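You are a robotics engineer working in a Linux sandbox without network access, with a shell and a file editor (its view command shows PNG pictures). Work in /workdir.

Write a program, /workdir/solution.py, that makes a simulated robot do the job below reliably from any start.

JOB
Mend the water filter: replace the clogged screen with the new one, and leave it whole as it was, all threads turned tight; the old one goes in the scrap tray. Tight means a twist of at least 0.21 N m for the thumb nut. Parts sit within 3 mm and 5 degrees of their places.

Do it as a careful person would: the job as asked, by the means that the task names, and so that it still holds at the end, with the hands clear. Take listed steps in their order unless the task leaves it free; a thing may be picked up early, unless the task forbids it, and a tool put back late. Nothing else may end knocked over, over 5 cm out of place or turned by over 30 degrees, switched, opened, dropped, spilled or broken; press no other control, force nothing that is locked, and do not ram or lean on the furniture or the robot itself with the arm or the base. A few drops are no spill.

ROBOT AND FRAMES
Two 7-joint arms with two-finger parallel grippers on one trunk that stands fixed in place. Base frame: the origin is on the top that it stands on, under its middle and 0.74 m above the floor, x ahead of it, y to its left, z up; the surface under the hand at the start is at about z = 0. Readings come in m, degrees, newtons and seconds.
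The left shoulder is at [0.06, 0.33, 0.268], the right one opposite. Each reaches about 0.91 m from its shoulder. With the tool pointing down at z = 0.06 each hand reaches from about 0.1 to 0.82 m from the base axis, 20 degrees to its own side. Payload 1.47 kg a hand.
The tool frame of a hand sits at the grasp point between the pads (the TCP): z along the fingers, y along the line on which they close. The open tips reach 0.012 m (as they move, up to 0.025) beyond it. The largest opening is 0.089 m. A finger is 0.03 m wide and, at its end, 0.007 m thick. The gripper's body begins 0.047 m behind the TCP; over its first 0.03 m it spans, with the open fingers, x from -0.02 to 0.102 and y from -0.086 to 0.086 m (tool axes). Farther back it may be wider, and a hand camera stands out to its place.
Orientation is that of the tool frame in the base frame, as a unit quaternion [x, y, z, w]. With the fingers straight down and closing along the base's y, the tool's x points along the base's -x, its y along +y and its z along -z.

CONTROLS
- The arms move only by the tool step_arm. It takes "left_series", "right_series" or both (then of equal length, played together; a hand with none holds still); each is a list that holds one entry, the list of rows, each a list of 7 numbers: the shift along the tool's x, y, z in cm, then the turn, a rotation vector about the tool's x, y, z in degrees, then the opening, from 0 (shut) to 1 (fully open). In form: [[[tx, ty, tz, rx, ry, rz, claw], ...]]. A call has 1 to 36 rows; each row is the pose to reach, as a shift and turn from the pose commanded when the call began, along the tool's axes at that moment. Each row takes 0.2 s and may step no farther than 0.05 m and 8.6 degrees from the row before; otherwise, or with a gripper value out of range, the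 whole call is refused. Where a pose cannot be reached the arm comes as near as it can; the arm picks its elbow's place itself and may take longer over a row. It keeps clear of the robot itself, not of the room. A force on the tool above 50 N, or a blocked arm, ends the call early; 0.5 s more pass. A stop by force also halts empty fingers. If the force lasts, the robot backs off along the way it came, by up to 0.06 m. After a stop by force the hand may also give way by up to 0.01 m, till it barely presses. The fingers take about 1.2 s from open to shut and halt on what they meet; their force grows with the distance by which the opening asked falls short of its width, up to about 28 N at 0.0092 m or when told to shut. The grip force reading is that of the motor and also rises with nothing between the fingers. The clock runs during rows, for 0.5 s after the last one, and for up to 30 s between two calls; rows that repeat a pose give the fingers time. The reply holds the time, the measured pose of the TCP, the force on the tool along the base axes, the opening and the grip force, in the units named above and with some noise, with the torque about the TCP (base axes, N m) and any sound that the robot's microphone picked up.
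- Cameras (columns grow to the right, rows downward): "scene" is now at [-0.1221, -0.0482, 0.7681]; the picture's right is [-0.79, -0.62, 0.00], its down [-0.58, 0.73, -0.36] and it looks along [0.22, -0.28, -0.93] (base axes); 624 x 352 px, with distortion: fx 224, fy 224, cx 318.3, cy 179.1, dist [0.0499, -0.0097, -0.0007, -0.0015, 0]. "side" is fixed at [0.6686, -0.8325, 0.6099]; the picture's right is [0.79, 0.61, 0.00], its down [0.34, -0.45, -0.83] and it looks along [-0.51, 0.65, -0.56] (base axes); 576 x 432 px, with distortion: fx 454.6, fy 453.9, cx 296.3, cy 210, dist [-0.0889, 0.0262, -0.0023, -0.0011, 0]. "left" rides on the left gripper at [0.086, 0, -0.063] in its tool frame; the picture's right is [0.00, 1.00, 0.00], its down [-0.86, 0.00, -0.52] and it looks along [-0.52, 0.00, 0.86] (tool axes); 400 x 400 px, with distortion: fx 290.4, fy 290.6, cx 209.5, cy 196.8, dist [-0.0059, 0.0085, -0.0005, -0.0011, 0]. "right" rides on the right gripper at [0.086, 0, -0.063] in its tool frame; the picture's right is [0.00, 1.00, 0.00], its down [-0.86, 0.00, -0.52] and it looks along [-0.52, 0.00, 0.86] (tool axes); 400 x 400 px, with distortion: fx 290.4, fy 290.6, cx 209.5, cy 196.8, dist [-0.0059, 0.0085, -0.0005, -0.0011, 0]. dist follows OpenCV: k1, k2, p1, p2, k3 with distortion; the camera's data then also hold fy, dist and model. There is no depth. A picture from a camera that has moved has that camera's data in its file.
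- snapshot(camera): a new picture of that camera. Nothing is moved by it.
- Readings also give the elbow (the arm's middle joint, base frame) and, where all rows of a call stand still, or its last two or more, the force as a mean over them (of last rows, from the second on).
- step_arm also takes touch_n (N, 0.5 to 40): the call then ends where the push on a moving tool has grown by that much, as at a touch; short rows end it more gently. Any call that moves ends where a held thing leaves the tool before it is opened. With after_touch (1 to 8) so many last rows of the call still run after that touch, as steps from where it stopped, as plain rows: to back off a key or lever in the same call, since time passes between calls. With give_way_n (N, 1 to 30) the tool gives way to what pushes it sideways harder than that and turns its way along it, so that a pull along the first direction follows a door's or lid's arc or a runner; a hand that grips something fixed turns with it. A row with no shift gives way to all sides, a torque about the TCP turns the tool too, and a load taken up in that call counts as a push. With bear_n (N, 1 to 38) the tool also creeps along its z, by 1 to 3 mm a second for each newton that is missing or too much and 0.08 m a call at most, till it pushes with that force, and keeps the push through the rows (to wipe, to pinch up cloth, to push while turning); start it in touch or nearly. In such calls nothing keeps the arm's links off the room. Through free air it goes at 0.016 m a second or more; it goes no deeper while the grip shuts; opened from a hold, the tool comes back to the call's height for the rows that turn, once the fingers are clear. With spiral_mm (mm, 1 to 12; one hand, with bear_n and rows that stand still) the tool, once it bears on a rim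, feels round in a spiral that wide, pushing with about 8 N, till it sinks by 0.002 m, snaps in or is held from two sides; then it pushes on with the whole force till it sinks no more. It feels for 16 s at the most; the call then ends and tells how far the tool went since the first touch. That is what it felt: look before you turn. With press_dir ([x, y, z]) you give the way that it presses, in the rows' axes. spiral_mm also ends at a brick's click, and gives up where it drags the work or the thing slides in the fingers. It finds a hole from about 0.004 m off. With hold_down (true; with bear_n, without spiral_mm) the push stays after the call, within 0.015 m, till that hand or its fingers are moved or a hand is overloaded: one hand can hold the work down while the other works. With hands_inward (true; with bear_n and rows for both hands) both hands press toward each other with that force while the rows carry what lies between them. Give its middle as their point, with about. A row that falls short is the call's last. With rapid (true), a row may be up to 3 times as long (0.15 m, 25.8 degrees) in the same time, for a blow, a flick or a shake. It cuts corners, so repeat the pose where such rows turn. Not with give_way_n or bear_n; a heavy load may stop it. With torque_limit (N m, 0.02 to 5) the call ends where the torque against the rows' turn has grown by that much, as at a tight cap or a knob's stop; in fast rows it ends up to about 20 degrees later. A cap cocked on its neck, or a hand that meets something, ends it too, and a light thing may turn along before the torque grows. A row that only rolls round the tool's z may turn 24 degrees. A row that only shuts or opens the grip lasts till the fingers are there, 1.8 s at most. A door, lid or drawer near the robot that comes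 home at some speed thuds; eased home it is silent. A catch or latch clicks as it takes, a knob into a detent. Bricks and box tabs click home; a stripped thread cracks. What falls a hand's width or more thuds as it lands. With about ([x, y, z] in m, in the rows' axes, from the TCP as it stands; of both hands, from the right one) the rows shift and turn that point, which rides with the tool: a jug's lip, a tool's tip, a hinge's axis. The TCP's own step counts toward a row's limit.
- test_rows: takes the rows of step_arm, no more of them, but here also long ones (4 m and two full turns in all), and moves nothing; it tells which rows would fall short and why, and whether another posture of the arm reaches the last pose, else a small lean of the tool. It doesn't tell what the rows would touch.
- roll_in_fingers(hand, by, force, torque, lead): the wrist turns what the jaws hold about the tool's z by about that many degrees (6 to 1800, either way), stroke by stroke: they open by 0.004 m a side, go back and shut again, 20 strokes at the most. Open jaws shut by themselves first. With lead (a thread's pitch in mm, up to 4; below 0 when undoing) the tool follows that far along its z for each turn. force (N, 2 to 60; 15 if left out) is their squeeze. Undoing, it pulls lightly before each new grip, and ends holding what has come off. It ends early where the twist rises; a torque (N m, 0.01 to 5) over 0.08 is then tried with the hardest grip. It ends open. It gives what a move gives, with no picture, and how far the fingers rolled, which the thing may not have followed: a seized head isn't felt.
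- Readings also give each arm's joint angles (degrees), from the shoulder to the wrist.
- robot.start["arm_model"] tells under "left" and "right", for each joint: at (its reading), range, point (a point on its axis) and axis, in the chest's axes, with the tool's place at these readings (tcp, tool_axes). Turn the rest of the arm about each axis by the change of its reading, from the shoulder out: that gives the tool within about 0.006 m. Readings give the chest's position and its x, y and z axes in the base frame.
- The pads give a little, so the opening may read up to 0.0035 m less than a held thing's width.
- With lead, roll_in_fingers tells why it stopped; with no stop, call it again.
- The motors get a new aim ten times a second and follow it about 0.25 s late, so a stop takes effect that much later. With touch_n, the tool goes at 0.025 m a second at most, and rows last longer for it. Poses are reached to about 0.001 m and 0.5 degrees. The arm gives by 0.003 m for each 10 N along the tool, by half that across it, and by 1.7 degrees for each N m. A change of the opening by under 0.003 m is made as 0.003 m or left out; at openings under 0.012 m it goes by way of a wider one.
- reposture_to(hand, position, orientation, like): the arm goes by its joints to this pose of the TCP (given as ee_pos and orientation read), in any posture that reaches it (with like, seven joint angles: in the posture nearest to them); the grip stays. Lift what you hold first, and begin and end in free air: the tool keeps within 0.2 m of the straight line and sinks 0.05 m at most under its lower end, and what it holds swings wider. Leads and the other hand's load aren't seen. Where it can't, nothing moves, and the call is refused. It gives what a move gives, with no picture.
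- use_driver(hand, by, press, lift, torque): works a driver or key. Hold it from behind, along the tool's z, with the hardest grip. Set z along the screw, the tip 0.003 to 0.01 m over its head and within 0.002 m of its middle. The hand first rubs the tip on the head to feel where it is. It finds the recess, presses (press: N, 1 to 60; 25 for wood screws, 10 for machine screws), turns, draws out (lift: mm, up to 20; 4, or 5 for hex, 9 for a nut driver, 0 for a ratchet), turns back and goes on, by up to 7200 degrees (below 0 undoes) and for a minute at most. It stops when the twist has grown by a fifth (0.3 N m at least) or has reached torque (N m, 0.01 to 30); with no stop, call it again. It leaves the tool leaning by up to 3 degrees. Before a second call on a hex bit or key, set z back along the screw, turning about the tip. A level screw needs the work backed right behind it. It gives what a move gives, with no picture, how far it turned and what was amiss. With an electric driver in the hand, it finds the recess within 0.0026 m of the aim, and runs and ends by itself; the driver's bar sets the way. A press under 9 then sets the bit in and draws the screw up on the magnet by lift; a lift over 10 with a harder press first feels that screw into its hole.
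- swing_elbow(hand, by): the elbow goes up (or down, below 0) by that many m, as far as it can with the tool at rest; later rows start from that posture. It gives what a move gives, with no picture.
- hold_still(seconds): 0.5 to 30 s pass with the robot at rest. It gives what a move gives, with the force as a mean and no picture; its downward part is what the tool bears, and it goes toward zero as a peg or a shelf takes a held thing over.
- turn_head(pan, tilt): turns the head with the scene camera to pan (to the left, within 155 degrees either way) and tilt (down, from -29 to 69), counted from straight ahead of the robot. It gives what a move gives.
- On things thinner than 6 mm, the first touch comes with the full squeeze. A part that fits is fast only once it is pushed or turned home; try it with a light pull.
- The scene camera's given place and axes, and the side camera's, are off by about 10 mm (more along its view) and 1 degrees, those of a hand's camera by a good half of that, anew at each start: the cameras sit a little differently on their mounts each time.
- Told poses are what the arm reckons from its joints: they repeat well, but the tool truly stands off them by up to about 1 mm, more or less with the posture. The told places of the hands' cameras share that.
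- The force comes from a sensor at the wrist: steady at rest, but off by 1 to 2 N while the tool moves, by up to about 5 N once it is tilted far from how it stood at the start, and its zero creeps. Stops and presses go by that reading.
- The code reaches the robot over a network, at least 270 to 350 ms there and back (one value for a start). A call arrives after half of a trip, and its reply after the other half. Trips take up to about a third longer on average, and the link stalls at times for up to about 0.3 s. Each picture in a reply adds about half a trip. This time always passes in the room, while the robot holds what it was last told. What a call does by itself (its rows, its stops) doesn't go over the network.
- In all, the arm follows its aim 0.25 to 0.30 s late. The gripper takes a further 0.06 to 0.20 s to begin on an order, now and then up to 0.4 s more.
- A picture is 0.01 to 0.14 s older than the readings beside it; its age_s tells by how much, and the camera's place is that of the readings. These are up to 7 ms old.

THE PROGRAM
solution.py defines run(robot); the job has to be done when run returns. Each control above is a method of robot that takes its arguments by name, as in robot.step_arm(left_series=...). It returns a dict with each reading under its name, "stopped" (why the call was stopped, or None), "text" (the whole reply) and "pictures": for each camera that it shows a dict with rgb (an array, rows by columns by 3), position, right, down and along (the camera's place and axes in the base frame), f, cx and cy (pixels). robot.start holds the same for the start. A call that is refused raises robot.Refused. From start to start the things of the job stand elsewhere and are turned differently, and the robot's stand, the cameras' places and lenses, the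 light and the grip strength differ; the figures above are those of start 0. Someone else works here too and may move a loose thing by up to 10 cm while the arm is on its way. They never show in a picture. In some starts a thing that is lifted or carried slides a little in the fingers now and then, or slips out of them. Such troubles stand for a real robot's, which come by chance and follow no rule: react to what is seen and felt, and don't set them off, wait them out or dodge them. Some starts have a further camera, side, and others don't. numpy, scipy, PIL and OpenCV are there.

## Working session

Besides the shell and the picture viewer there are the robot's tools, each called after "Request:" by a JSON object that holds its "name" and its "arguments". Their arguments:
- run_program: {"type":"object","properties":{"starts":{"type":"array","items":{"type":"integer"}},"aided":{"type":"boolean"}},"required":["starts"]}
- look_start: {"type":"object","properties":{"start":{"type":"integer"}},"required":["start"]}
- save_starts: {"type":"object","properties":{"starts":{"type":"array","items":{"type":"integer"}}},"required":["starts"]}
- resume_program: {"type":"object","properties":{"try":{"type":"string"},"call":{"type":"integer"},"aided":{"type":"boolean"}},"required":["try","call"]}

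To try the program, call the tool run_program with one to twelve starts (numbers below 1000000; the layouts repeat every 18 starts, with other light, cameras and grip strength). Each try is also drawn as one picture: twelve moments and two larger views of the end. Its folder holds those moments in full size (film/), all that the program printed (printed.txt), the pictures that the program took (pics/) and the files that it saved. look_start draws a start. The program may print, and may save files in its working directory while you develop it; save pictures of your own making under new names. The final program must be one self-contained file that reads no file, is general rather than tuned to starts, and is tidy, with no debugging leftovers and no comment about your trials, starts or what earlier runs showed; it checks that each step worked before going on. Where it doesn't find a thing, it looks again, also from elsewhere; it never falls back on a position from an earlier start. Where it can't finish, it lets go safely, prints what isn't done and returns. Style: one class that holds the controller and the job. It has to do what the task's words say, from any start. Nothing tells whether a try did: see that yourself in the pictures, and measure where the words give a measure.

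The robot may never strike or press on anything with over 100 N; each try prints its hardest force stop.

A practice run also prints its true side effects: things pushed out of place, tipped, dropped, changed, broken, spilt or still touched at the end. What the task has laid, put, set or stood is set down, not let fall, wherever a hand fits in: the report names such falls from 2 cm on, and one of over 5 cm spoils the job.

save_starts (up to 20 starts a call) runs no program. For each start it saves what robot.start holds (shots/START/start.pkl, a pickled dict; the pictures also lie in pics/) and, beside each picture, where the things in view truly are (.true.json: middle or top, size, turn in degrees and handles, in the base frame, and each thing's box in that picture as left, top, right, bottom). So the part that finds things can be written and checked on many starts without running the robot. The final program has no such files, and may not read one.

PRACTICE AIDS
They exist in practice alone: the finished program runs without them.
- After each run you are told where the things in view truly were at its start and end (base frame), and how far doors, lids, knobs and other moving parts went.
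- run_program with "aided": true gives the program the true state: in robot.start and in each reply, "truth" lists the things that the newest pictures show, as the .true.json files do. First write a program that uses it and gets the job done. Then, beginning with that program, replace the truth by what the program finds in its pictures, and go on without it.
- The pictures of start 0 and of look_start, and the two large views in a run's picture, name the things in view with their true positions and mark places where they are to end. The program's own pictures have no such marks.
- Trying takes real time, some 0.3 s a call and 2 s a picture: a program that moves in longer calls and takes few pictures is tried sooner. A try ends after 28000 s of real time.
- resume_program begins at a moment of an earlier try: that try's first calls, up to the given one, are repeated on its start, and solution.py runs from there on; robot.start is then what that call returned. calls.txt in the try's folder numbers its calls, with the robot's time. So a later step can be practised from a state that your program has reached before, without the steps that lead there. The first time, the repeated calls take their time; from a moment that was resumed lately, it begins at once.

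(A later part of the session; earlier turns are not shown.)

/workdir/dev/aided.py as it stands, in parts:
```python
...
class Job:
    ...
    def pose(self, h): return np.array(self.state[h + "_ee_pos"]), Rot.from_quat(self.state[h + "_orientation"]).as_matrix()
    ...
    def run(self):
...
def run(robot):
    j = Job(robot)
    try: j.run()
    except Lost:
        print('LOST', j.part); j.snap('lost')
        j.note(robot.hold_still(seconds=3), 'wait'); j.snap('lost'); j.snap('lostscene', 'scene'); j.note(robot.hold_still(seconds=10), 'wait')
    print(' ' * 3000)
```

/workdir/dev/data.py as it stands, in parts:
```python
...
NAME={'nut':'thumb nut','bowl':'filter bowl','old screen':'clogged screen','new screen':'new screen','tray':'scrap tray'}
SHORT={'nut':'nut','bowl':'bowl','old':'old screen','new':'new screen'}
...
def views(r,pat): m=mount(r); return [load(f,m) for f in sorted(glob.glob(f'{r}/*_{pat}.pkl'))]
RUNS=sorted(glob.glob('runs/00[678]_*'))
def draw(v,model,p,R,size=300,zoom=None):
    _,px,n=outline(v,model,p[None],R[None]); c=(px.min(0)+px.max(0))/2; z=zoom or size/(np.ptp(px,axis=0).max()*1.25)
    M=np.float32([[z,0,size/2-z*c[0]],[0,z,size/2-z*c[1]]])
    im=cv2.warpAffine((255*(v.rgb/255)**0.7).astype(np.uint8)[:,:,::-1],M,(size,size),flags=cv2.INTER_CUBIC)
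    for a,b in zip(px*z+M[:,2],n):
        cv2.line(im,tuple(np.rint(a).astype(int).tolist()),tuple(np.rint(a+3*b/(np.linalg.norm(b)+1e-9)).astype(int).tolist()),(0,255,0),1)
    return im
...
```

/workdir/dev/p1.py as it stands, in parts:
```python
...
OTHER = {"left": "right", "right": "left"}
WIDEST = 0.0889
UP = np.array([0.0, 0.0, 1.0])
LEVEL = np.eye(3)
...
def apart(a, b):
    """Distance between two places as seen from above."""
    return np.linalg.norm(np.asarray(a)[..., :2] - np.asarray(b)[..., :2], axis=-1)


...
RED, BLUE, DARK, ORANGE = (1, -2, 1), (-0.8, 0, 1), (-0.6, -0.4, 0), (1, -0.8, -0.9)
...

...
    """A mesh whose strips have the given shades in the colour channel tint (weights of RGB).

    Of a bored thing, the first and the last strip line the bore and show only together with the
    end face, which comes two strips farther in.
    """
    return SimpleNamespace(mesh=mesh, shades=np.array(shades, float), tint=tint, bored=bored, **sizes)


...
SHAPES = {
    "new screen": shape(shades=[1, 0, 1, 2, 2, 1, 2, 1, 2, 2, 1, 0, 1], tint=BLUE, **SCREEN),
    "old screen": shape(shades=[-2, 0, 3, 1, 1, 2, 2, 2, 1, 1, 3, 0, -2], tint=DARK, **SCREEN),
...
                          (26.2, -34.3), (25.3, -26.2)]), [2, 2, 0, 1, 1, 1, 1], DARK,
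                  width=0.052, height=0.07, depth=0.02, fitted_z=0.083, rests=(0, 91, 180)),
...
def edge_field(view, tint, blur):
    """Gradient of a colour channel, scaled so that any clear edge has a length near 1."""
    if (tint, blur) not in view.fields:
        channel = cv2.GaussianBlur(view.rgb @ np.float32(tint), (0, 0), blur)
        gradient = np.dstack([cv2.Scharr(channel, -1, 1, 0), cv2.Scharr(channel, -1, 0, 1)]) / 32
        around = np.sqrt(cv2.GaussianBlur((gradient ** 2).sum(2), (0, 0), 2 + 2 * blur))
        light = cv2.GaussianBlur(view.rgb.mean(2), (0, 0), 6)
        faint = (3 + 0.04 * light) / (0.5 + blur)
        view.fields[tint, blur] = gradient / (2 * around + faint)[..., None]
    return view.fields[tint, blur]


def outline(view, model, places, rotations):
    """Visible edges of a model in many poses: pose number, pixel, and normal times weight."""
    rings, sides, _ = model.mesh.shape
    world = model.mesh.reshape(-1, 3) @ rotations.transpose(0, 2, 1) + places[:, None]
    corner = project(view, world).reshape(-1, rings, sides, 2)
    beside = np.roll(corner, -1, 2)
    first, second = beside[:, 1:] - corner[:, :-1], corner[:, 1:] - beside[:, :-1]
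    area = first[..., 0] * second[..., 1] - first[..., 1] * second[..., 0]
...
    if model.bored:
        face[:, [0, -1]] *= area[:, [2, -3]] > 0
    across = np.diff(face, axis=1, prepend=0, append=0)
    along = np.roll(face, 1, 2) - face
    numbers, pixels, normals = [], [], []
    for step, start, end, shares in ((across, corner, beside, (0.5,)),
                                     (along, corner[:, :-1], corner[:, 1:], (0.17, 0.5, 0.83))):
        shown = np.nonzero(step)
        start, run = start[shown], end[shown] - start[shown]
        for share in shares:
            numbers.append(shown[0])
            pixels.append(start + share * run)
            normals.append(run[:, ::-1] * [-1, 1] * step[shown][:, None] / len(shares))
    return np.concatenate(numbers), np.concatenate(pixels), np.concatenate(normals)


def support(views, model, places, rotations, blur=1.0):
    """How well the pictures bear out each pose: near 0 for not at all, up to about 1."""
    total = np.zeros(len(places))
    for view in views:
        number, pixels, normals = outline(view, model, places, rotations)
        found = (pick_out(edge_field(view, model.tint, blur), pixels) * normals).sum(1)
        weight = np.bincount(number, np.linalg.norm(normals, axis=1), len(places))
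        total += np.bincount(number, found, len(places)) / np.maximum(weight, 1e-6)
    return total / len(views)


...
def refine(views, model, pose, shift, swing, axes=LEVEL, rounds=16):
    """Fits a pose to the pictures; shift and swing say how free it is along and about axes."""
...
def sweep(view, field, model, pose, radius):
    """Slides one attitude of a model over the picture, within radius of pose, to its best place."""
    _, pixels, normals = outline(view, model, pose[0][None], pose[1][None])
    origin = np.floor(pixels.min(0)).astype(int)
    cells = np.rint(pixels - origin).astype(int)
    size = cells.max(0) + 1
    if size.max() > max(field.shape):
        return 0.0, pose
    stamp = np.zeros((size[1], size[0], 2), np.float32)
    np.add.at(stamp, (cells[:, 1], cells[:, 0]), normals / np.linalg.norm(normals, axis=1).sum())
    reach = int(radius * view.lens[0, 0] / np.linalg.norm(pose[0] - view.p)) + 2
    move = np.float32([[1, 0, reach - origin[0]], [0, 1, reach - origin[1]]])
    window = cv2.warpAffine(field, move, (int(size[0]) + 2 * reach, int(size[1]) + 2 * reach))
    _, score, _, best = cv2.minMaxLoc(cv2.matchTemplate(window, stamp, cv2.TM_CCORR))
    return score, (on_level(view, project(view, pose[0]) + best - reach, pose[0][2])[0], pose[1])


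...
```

View /tmp/m.png

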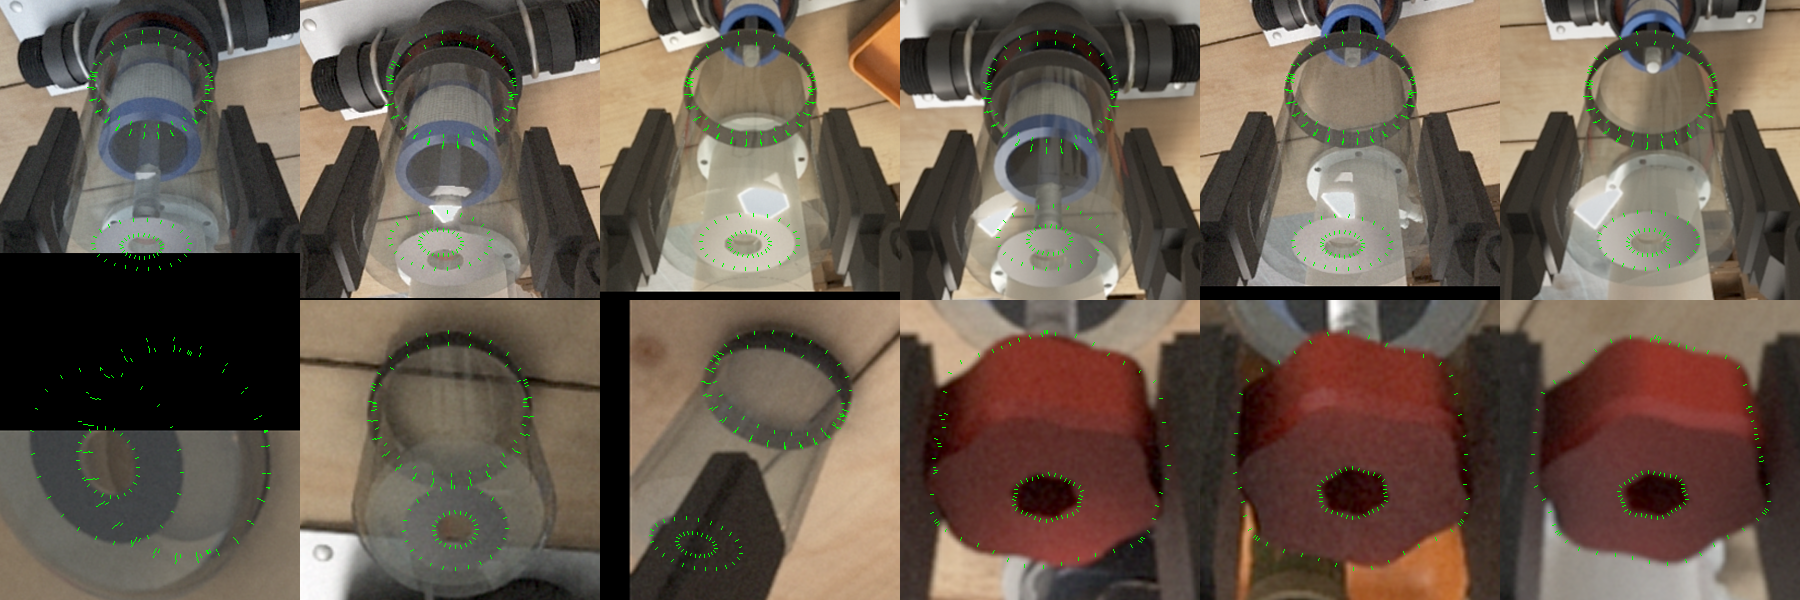

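```bash
cd /workdir; python3 - <<'E'
s=open('dev/p1.py').read()
s=s.replace("def shape(mesh, shades, tint, bored=False, **sizes):","def shape(mesh, shades, tint, bored=False, glossy=0, **sizes):").replace("bored=bored, **sizes","bored=bored,\n                           glossy=glossy, **sizes")
s=s.replace('''two strips farther in.
''','''two strips farther in. The first glossy rings may show light or dark.
''')
s=s.replace("[2, 2, 0, 1, 1, 1, 1], DARK,","[2, 2, 0, 1, 1, 1, 1], DARK, glossy=3,")
s=s.replace("pose number, pixel, and normal times weight.","pose number, ring, pixel, normal times weight.")
s=s.replace('''    numbers, pixels, normals = [], [], []
''','''    edges = []
''').replace('''            numbers.append(shown[0])
            pixels.append(start + share * run)
            normals.append(run[:, ::-1] * [-1, 1] * step[shown][:, None] / len(shares))
    return np.concatenate(numbers), np.concatenate(pixels), np.concatenate(normals)
''','''            edges.append((shown[0], shown[1], start + share * run, normals))
    return [np.concatenate(column) for column in zip(*edges)]
''').replace('''        for share in shares:
''','''        normals = run[:, ::-1] * [-1, 1] * step[shown][:, None] / len(shares)
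        for share in shares:
''')
s=s.replace("number, pixels, normals = outline","number, ring, pixels, normals = outline").replace('''        weight = np.bincount''','''        found = np.where(ring < model.glossy, np.abs(found), found)
        weight = np.bincount''')
s=s.replace('''    _, pixels, normals = outline(view, model, pose[0][None], pose[1][None])
''','''    _, ring, pixels, normals = outline(view, model, pose[0][None], pose[1][None])
    normals[ring < model.glossy] = 0
''')
s=s.replace("view.rgb @ np.float32(tint)","128 / GAMMA[0] * ((view.rgb + 5) / 128) ** GAMMA[0] @ np.float32(tint)").replace("WIDEST = ","GAMMA = [1.0]\nWIDEST = ")
s=s.replace("        light = cv2.GaussianBlur(view.rgb.mean(2), (0, 0), 6)\n","").replace("(3 + 0.04 * light)","7")
open('dev/p1.py','w').write(s)
E
sed -i 's/_,px,n=outline/_,_,px,n=outline/' dev/data.py
cat > /tmp/t.py <<'E'
import sys; sys.path.insert(0,'dev')
from data import *
np.set_printoptions(precision=2,suppress=True,linewidth=200)
from collections import defaultdict
GAMMA[0]=float(sys.argv[1])
E=defaultdict(list); rng=np.random.default_rng(1)
for r in RUNS:
    vs=views(r,'cal'); N=np.array(vs[0].d['T']['thumb nut']['centre'])
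    off=refine([vs[3],vs[5],vs[6]],SHAPES['nut'],(N,LEVEL),[0.002]*3,[0]*3).p-N; off[2]=0
    for k,n,m in [(k,n,SHAPES[n]) for k,n in SHORT.items()]:
        for pat in ('see_','held_'):
            for v in views(r,pat+k)[-4:]:
                t=v.d['T'][NAME[n]]; c=np.array(t['centre'])+off; p,R=v.tool
                if t['tilt']>0 or apart(c,p)>0.01 or (k=='bowl' and 0.1<p[2]<0.13 and pat=='held_'): continue
                if pat=='see_': f=refine([v],m,(c+rng.normal(size=3)*[0.001,0.001,0],LEVEL),[0.0015,0.0015,0],[0]*3)
                else: f=refine([v],m,(c+R@(rng.normal(size=3)*[0.001,0,0.001]),LEVEL),[0.0015,0.0005,0.0015],[0,2,0],R,22)
                E[pat+k].append([*(R.T@(f.p-c)*1000),np.degrees(R[:,0]@f.R[:,2]),f.score])
print(GAMMA)
for k,e in E.items(): e=np.array(e); print(k,len(e),'mean',e.mean(0),'sd',e.std(0),'max',np.abs(e-e.mean(0)).max(0),'minscore %.2f'%e[:,4].min())
E
export OMP_NUM_THREADS=1; python3 /tmp/t.py 0.5 > /tmp/o1 & python3 /tmp/t.py 0.15; wait; cat /tmp/o1
```

```text
[0.15]
see_nut 47 mean [ 0.21 -0.05 -0.   -0.03  0.47] sd [0.65 0.54 0.   0.19 0.02] max [1.71 1.37 0.01 0.38 0.04] minscore 0.43
held_nut 62 mean [-1.17 -0.04  1.06 -1.79  0.47] sd [1.51 0.47 1.58 5.16 0.05] max [4.98 1.14 4.   9.95 0.14] minscore 0.34
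see_bowl 47 mean [-0.15  0.06  0.    0.01  0.45] sd [0.49 0.48 0.   0.18 0.05] max [1.63 1.27 0.01 0.61 0.11] minscore 0.34
held_bowl 66 mean [-0.53  0.03  0.21 -0.01  0.5 ] sd [0.52 0.44 0.58 0.26 0.06] max [1.53 1.26 1.38 0.71 0.12] minscore 0.38
see_old 22 mean [ 0.06  0.15 -0.   -0.05  0.32] sd [0.53 0.58 0.   0.18 0.03] max [1.08 1.37 0.   0.39 0.08] minscore 0.27
held_old 90 mean [ 0.83  0.17 -0.26 -0.09  0.32] sd [1.46 0.46 0.87 0.83 0.06] max [4.14 1.33 2.38 3.72 0.11] minscore 0.20
see_new 23 mean [-0.27  0.11  0.   -0.1   0.49] sd [0.49 0.44 0.   0.16 0.03] max [1.21 0.92 0.01 0.33 0.06] minscore 0.43
held_new 65 mean [-0.35 -0.04  0.18 -0.11  0.43] sd [0.6  0.44 0.55 0.28 0.03] max [1.66 1.1  1.27 0.85 0.07] minscore 0.36
[0.5]
see_nut 47 mean [ 0.02  0.01 -0.   -0.03  0.62] sd [0.46 0.51 0.   0.19 0.03] max [1.28 1.38 0.01 0.38 0.05] minscore 0.57
held_nut 62 mean [-1.82 -0.03  1.83  0.91  0.49] sd [1.1  0.47 1.08 3.19 0.06] max [2.66 1.2  2.44 7.02 0.15] minscore 0.34
see_bowl 47 mean [-0.13  0.06  0.    0.01  0.43] sd [0.49 0.49 0.   0.18 0.05] max [1.63 1.28 0.01 0.61 0.11] minscore 0.32
held_bowl 66 mean [-0.47  0.02  0.17  0.03  0.48] sd [0.52 0.45 0.57 0.25 0.06] max [1.47 1.32 1.36 0.73 0.12] minscore 0.36
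see_old 22 mean [ 0.13  0.15 -0.   -0.05  0.3 ] sd [0.53 0.58 0.   0.18 0.03] max [1.09 1.36 0.   0.39 0.08] minscore 0.25
held_old 90 mean [ 0.84  0.17 -0.24 -0.07  0.29] sd [1.45 0.45 0.85 0.97 0.06] max [4.54 1.32 2.49 3.86 0.11] minscore 0.17
see_new 23 mean [-0.15  0.12 -0.   -0.1   0.47] sd [0.49 0.45 0.   0.16 0.02] max [1.24 0.94 0.01 0.33 0.04] minscore 0.43
held_new 65 mean [-0.23 -0.04  0.11  0.09  0.4 ] sd [0.58 0.44 0.52 0.27 0.02] max [1.63 1.07 1.3  0.65 0.09] minscore 0.31
```

```bash
cd /workdir && ls && ls dev runs && cat dev/p1.py
```

```text
dev
mont.py
pics
runs
shots
solution.py
start0
truth.py
dev:
aided.py
data.py
e1.py
e2.py
e3.py
e4.py
lib.py
m6.npy
m_006_start0.npy
m_006_start6.npy
m_007_start1.npy
m_007_start10.npy
m_007_start11.npy
m_007_start12.npy
m_007_start13.npy
m_007_start2.npy
m_007_start4.npy
m_007_start5.npy
m_007_start7.npy
m_007_start9.npy
m_008_start114.npy
m_008_start20.npy
m_008_start21.npy
m_008_start225.npy
m_008_start26.npy
m_008_start32.npy
m_008_start33.npy
m_008_start336.npy
m_008_start34.npy
m_008_start35.npy
m_008_start442.npy
m_008_start559.npy
p1.py
vis.py

runs:
002_start6
003_start6
004_start6
005_start6
006_start0
006_start6
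007_start1
007_start10
007_start11
007_start12
007_start13
007_start2
007_start4
007_start5
007_start7
007_start9
008_start114
008_start20
008_start21
008_start225
008_start26
008_start32
008_start33
008_start336
008_start34
008_start35
008_start442
008_start559
"""Replaces the screen of a water filter: nut off, bowl off, screens swapped, all back and tight.

Lengths are in metres and angles in degrees. A pose is a pair (position, rotation matrix).
A part's own frame lies at its middle, with z along its axis and pointing up when it is fitted.
"""
from types import SimpleNamespace

import cv2
import numpy as np
from scipy.optimize import least_squares
from scipy.spatial.transform import Rotation

SHOULDER = {"left": np.array([0.06, 0.33]), "right": np.array([0.06, -0.33])}
SIDE = {"left": 1, "right": -1}
OTHER = {"left": "right", "right": "left"}
GAMMA = [1.0]
WIDEST = 0.0889
UP = np.array([0.0, 0.0, 1.0])
LEVEL = np.eye(3)

SEAT_Z = 0.048
STUD_TOP_Z = 0.1345
TRAY_FLOOR_Z = 0.004
PLATE_HALF = np.array([0.094, 0.043])
LEAFLET_SIZE = np.array([0.42, 0.193, 0.265])
THREAD_PITCH_MM = 1.25
TIGHT_NM = 0.35

CARRY_Z = 0.21
SURVEY_Z = 0.33
REST_Z = 0.42


# ---------------------------------------------------------------- geometry

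def wrap(degrees):
    return (degrees + 180) % 360 - 180


def unit(degrees):
    return np.array([np.cos(np.radians(degrees)), np.sin(np.radians(degrees))])


def heading(vector):
    return np.degrees(np.arctan2(vector[1], vector[0]))


def at(place, z):
    return np.array([place[0], place[1], z])


def apart(a, b):
    """Distance between two places as seen from above."""
    return np.linalg.norm(np.asarray(a)[..., :2] - np.asarray(b)[..., :2], axis=-1)


def turn(axis, degrees):
    return Rotation.from_euler(axis, degrees, degrees=True).as_matrix()


def angle_between(first, second):
    return np.degrees(Rotation.from_matrix(first.T @ second).magnitude())


def lean_of(rotation):
    """How far a part's axis leans from straight up."""
    return np.degrees(np.arccos(np.clip(rotation[2, 2], -1, 1)))


def downward(yaw, pitch=0.0):
    """Tool pointing down with its camera toward yaw; a positive pitch raises the camera."""
    c, s = unit(yaw)
    return np.array([[c, s, 0], [s, -c, 0], [0, 0, -1.0]]) @ turn("y", pitch)


def yaw_of(tool):
    return heading([tool[0, 0] - tool[1, 1], tool[1, 0] + tool[0, 1]])


def bearing(hand, place):
    return heading(place[:2] - SHOULDER[hand])


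def tip_reach(width):
    """How far the finger tips stand beyond the TCP: they swing on links as they open."""
    return np.sqrt(0.055 ** 2 - (width / 2 - 0.0095) ** 2) - 0.0303


def lattice(*axes):
    return np.stack(np.meshgrid(*axes, indexing="ij"), -1).reshape(-1, len(axes))


def table_grid(centre, half, cell):
    steps = np.arange(-half, half, cell)
    x, y = np.meshgrid(centre[0] + steps, centre[1] + steps)
    return np.stack([x, y, np.zeros_like(x)], -1)


# ---------------------------------------------------------------- what the things look like

RED, BLUE, DARK, ORANGE = (1, -2, 1), (-0.8, 0, 1), (-0.6, -0.4, 0), (1, -0.8, -0.9)


def turned(profile, section=None, sides=24):
    """Mesh of a profile of (radius, height[, share of section]) in mm, swept round z."""
    a = np.linspace(0, 2 * np.pi, sides, endpoint=False)
    bulge = section(a) if section else 0 * a
    rings = []
    for radius, z, *share in profile:
        r = radius * (1 + sum(share) * bulge) * (1 + (np.pi / sides) ** 2 / 2)
        rings.append(np.stack([r * np.cos(a), r * np.sin(a), z + 0 * a], -1))
    return np.array(rings) / 1000


def six_lobes(a):
    return 0.06 * np.cos(6 * a)


def rounded_square(a):
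    return (np.cos(a) ** 14 + np.sin(a) ** 14) ** (-1 / 14) - 1


def shape(mesh, shades, tint, bored=False, glossy=0, **sizes):
    """A mesh whose strips have the given shades in the colour channel tint (weights of RGB).

    Of a bored thing, the first and the last strip line the bore and show only together with the
    end face, which comes two strips farther in. The first glossy rings may show light or dark.
    """
    return SimpleNamespace(mesh=mesh, shades=np.array(shades, float), tint=tint, bored=bored,
                           glossy=glossy, **sizes)


SCREEN_END = [(13.7, 25), (13.7, 31), (0, 31), (13.7, 31), (17.8, 31), (17.8, 24), (17.4, 2)]
SCREEN = dict(mesh=turned(SCREEN_END + [(r, -z) for r, z in SCREEN_END[::-1]]), bored=True,
              width=0.036, height=0.062, depth=0.024, fitted_z=0.079, rests=(0, 90))
SHAPES = {
    "new screen": shape(shades=[1, 0, 1, 2, 2, 1, 2, 1, 2, 2, 1, 0, 1], tint=BLUE, **SCREEN),
    "old screen": shape(shades=[-2, 0, 3, 1, 1, 2, 2, 2, 1, 1, 3, 0, -2], tint=DARK, **SCREEN),
    "bowl": shape(turned([(4.9, 35), (12.9, 35), (4.9, 35), (25.3, -26.2), (27.5, -26.2), (27.5, -34.3),
                          (26.2, -34.3), (25.3, -26.2)]), [2, 2, 0, 1, 1, 1, 1], DARK, glossy=3,
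                  width=0.052, height=0.07, depth=0.02, fitted_z=0.083, rests=(0, 91, 180)),
    "nut": shape(turned([(0, 9.9), (4.2, 9.9, 1), (14.8, 9.9, 1), (15.7, 8.7, 1), (15.7, -3.3, 1),
                         (10, -9.9), (4, -9.9), (0, -9.9)], six_lobes, 36), [0, 1, 1, 1, 1, 1, 0], RED,
                 width=0.033, height=0.0198, depth=0.0185, fitted_z=0.1279, rests=(0, 44, 90, 180)),
    "tray": shape(turned([(0, 15), (65, 15, 1), (62, -15, 1)], rounded_square, 96), [1, 1], ORANGE,
                  width=0.13, height=0.03),
}


# ---------------------------------------------------------------- pictures

def view_of(picture):
    axes = np.column_stack([picture["right"], picture["down"], picture["along"]])
    told = np.array(picture["position"], float), Rotation.from_matrix(axes).as_matrix()
    lens = np.array([[picture["f"], 0, picture["cx"]],
                     [0, picture.get("fy", picture["f"]), picture["cy"]], [0, 0, 1.0]])
    rgb = np.asarray(picture["rgb"], np.float32)
    return SimpleNamespace(rgb=rgb, lens=lens, dist=np.array(picture.get("dist", np.zeros(5)), float),
                           told=told, p=told[0], R=told[1], tool=None, opening=WIDEST, fields={})


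def remount(view, mount):
    """Corrects the camera's told pose by a shift and a rotation vector in its own axes."""
    p, R = view.told
    view.p, view.R = p + R @ mount[:3], R @ Rotation.from_rotvec(mount[3:]).as_matrix()


def project(view, points):
    local = (points - view.p) @ view.R
    depth = np.maximum(local[..., 2], 1e-3)
    x, y = np.clip(local[..., 0] / depth, -9, 9), np.clip(local[..., 1] / depth, -9, 9)
    k1, k2, p1, p2, k3 = view.dist
    r = np.minimum(x * x + y * y, 3.0)
    radial = 1 + r * (k1 + r * (k2 + r * k3))
    u = x * radial + 2 * p1 * x * y + p2 * (r + 2 * x * x)
    v = y * radial + 2 * p2 * x * y + p1 * (r + 2 * y * y)
    return np.stack([view.lens[0, 0] * u + view.lens[0, 2], view.lens[1, 1] * v + view.lens[1, 2]], -1)


def on_level(view, pixels, z):
    """Where the sight lines through these pixels cross the height z."""
    flat = cv2.undistortPoints(np.asarray(pixels, float).reshape(-1, 1, 2), view.lens, view.dist)
    rays = np.column_stack([flat.reshape(-1, 2), np.ones(len(flat))]) @ view.R.T
    return view.p + rays * ((z - view.p[2]) / np.minimum(rays[:, 2], -1e-3))[:, None]


def pick_out(image, pixels):
    """Interpolated values of an image at pixels of any array shape; zero outside."""
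    flat = pixels.reshape(-1, 2).astype(np.float32)
    padded = np.vstack([flat, np.zeros((512 - len(flat) % 512, 2), np.float32)]).reshape(-1, 512, 2)
    values = cv2.remap(image, padded, None, cv2.INTER_LINEAR).reshape(-1, *image.shape[2:])
    return values[:len(flat)].reshape(*pixels.shape[:-1], *image.shape[2:])


def unhidden(view):
    """1 where the picture shows the room and 0 where it shows the hand's own fingers."""
    mask = np.ones(view.rgb.shape[:2], np.float32)
    if view.tool is not None:
        p, R = view.tool
        inner, tip = view.opening / 2, tip_reach(view.opening)
        for side in (-1, 1):
            for thick, front in ((0.012, tip), (0.03, tip - 0.04)):
                box = lattice([-0.016, 0.016], [side * inner, side * (inner + thick)], [front, -0.05])
                hull = cv2.convexHull(project(view, p + box @ R.T).astype(np.int32))
                cv2.fillConvexPoly(mask, hull, 0)
    return cv2.erode(mask, np.ones((11, 11)))


def edge_field(view, tint, blur):
    """Gradient of a colour channel, scaled so that any clear edge has a length near 1."""
    if (tint, blur) not in view.fields:
        channel = cv2.GaussianBlur(128 / GAMMA[0] * ((view.rgb + 5) / 128) ** GAMMA[0] @ np.float32(tint), (0, 0), blur)
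        gradient = np.dstack([cv2.Scharr(channel, -1, 1, 0), cv2.Scharr(channel, -1, 0, 1)]) / 32
        around = np.sqrt(cv2.GaussianBlur((gradient ** 2).sum(2), (0, 0), 2 + 2 * blur))
        faint = 7 / (0.5 + blur)
        view.fields[tint, blur] = gradient / (2 * around + faint)[..., None]
    return view.fields[tint, blur]


def outline(view, model, places, rotations):
    """Visible edges of a model in many poses: pose number, ring, pixel, normal times weight."""
    rings, sides, _ = model.mesh.shape
    world = model.mesh.reshape(-1, 3) @ rotations.transpose(0, 2, 1) + places[:, None]
    corner = project(view, world).reshape(-1, rings, sides, 2)
    beside = np.roll(corner, -1, 2)
    first, second = beside[:, 1:] - corner[:, :-1], corner[:, 1:] - beside[:, :-1]
    area = first[..., 0] * second[..., 1] - first[..., 1] * second[..., 0]
    face = model.shades[:, None] * (area > 0)
    if model.bored:
        face[:, [0, -1]] *= area[:, [2, -3]] > 0
    across = np.diff(face, axis=1, prepend=0, append=0)
    along = np.roll(face, 1, 2) - face
    edges = []
    for step, start, end, shares in ((across, corner, beside, (0.5,)),
                                     (along, corner[:, :-1], corner[:, 1:], (0.17, 0.5, 0.83))):
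        shown = np.nonzero(step)
        start, run = start[shown], end[shown] - start[shown]
        normals = run[:, ::-1] * [-1, 1] * step[shown][:, None] / len(shares)
        for share in shares:
            edges.append((shown[0], shown[1], start + share * run, normals))
    return [np.concatenate(column) for column in zip(*edges)]


def support(views, model, places, rotations, blur=1.0):
    """How well the pictures bear out each pose: near 0 for not at all, up to about 1."""
    total = np.zeros(len(places))
    for view in views:
        number, ring, pixels, normals = outline(view, model, places, rotations)
        found = (pick_out(edge_field(view, model.tint, blur), pixels) * normals).sum(1)
        found = np.where(ring < model.glossy, np.abs(found), found)
        weight = np.bincount(number, np.linalg.norm(normals, axis=1), len(places))
        total += np.bincount(number, found, len(places)) / np.maximum(weight, 1e-6)
    return total / len(views)


def climb(score, spread, rounds=16, crowd=48):
    """Maximises score(samples, progress) from zero with a small evolution strategy."""
    random = np.random.default_rng(0)
    spread = np.asarray(spread, float)
    free = spread > 0
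    mean, covariance = np.zeros(free.sum()), np.eye(free.sum())
    weights = np.log(crowd // 4 + 0.5) - np.log(np.arange(1, crowd // 4 + 1))
    weights /= weights.sum()
    expand = np.diag(spread)[free]
    for step in range(rounds):
        steps = random.standard_normal((crowd // 2, len(mean))) @ np.linalg.cholesky(covariance).T
        steps = np.vstack([0 * mean, steps, -steps])
        best = steps[np.argsort(-score((mean + steps) @ expand, step / rounds))[:len(weights)]]
        mean = mean + weights @ best
        covariance = 0.35 * covariance + 0.65 * (best.T * weights) @ best
    return mean @ expand


def refine(views, model, pose, shift, swing, axes=LEVEL, rounds=16):
    """Fits a pose to the pictures; shift and swing say how free it is along and about axes."""
    def moved(x):
        tilt = Rotation.from_rotvec(x[:, 3:6] @ axes.T, degrees=True).as_matrix()
        spin = Rotation.from_rotvec(x[:, 6:] * UP, degrees=True).as_matrix()
        return pose[0] + x[:, :3] @ axes.T, tilt @ pose[1] @ spin

    def score(x, progress):
        return support(views, model, *moved(x), 2.0 if progress < 0.3 else 1.0)

    is_round = np.ptp(np.linalg.norm(model.mesh[..., :2], axis=2), axis=1).max() < 1e-6
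    places, rotations = moved(climb(score, [*shift, *swing, 0 if is_round else 15], rounds)[None])
    return SimpleNamespace(p=places[0], R=rotations[0], score=support(views, model, places, rotations)[0])


def sweep(view, field, model, pose, radius):
    """Slides one attitude of a model over the picture, within radius of pose, to its best place."""
    _, ring, pixels, normals = outline(view, model, pose[0][None], pose[1][None])
    normals[ring < model.glossy] = 0
    origin = np.floor(pixels.min(0)).astype(int)
    cells = np.rint(pixels - origin).astype(int)
    size = cells.max(0) + 1
    if size.max() > max(field.shape):
        return 0.0, pose
    stamp = np.zeros((size[1], size[0], 2), np.float32)
    np.add.at(stamp, (cells[:, 1], cells[:, 0]), normals / np.linalg.norm(normals, axis=1).sum())
    reach = int(radius * view.lens[0, 0] / np.linalg.norm(pose[0] - view.p)) + 2
    move = np.float32([[1, 0, reach - origin[0]], [0, 1, reach - origin[1]]])
    window = cv2.warpAffine(field, move, (int(size[0]) + 2 * reach, int(size[1]) + 2 * reach))
    _, score, _, best = cv2.minMaxLoc(cv2.matchTemplate(window, stamp, cv2.TM_CCORR))
    return score, (on_level(view, project(view, pose[0]) + best - reach, pose[0][2])[0], pose[1])


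def chroma(view):
    red, green, blue = np.log(cv2.GaussianBlur(view.rgb, (0, 0), 1.5) + 5).transpose(2, 0, 1)
    return np.dstack([red - green, green - blue])


def bare_table(view, centre):
    """1 where a pixel has the colour of the wooden top round centre."""
    colours = chroma(view)
    near = pick_out(colours, project(view, table_grid(centre, 0.2, 0.008))).reshape(-1, 2)
    warm = near[(near[:, 0] > 0.1) & (near[:, 0] < 0.5) & (near.sum(1) > 0.33) & (near.sum(1) < 1.1)]
    wood = np.median(warm, 0) if len(warm) > 20 else np.array([0.26, 0.36])
    depth = colours @ wood / (wood @ wood)
    hue = np.abs(colours @ np.array([-wood[1], wood[0]])) / np.linalg.norm(wood)
    return ((depth > 0.68) & (depth < 1.6) & (hue < 0.1)).astype(np.float32)


def peak_of(match):
    """Sub-pixel place of a distinct correlation peak, or None."""
    _, top, _, (x, y) = cv2.minMaxLoc(match)
    if top < 0.7 or min(x, y) == 0 or max(x, y) == len(match) - 1:
        return None
    q = match[y - 1:y + 2, x - 1:x + 2].astype(float)
    slope = np.array([q[1, 2] - q[1, 0], q[2, 1] - q[0, 1]]) / 2
    mixed = (q[2, 2] + q[0, 0] - q[0, 2] - q[2, 0]) / 4
    curve = np.array([[q[1, 2] + q[1, 0] - 2 * q[1, 1], mixed], [mixed, q[2, 1] + q[0, 1] - 2 * q[1, 1]]])
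    if np.linalg.eigvalsh(curve)[1] > -0.02:
        return None
    return np.array([x, y]) - np.linalg.solve(curve, slope)


def grain_matches(views, centre, reach):
    """Spots of the table's grain seen in two views: their numbers and the two sight lines."""
    cell, half = 0.001, 13
    grid = table_grid(centre, 0.28, cell)
    border = half + reach
    maps = []
    for view in views:
        pixels = project(view, grid)
        grain = pick_out(np.log(view.rgb.mean(2) + 4), pixels)
        grain = cv2.GaussianBlur(grain, (0, 0), 0.9) - cv2.GaussianBlur(grain, (0, 0), 4)
        usable = pick_out(bare_table(view, centre), pixels) > 0.5
        usable &= np.linalg.norm(grid - view.p, axis=2) < 1.7 * view.p[2]
        usable = cv2.morphologyEx(usable.astype(np.uint8), cv2.MORPH_CLOSE, np.ones((7, 7)))
        usable = cv2.erode(usable, np.ones((35, 35)))[border:-border, border:-border]
        maps.append((np.tanh(grain / 0.05), np.pad(usable, border)))
    matches = []
    for i, (grain, usable) in enumerate(maps):
        corners = cv2.goodFeaturesToTrack(grain, 70, 0.02, 14, mask=usable, blockSize=15)
        for x, y in [] if corners is None else corners.reshape(-1, 2).astype(int):
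            patch = grain[y - half:y + half + 1, x - half:x + half + 1]
            for j, (other, usable_there) in enumerate(maps):
                if j == i or not usable_there[y, x]:
                    continue
                window = other[y - border:y + border + 1, x - border:x + border + 1]
                peak = peak_of(cv2.matchTemplate(window, patch, cv2.TM_CCOEFF_NORMED))
                if peak is not None:
                    there = grid[y, x] + at((peak - reach) * cell, 0)
                    matches.append((i, j, (grid[y, x] - views[i].p) @ views[i].R,
                                    (there - views[j].p) @ views[j].R))
    return matches


def calibrate(views, centre):
    """The hand camera's mounting error that makes all views agree on the table, or None."""
    places, rotations = (np.array(column) for column in zip(*[view.told for view in views]))

    def disagreement(mount, first, second, first_rays, second_rays):
        p, R = places + rotations @ mount[:3], rotations @ Rotation.from_rotvec(mount[3:]).as_matrix()
        hits = []
        for number, rays in ((first, first_rays), (second, second_rays)):
            rays = np.einsum("nij,nj->ni", R[number], rays)
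            hits.append(p[number, :2] - rays[:, :2] * (p[number, 2] / rays[:, 2])[:, None])
        return 1000 * (hits[0] - hits[1]).ravel()

    mount = np.zeros(6)
    for reach, scales in ((30, (5, 1)), (4, (0.4,)), (3, (0.4,))):
        for view in views:
            remount(view, mount)
        matches = grain_matches(views, centre, reach)
        if len(matches) < 60:
            return None
        for scale in scales:
            mount = least_squares(disagreement, mount, loss="cauchy", f_scale=scale, x_scale=0.01,
                                  args=[np.array(column) for column in zip(*matches)]).x
    return mount
```

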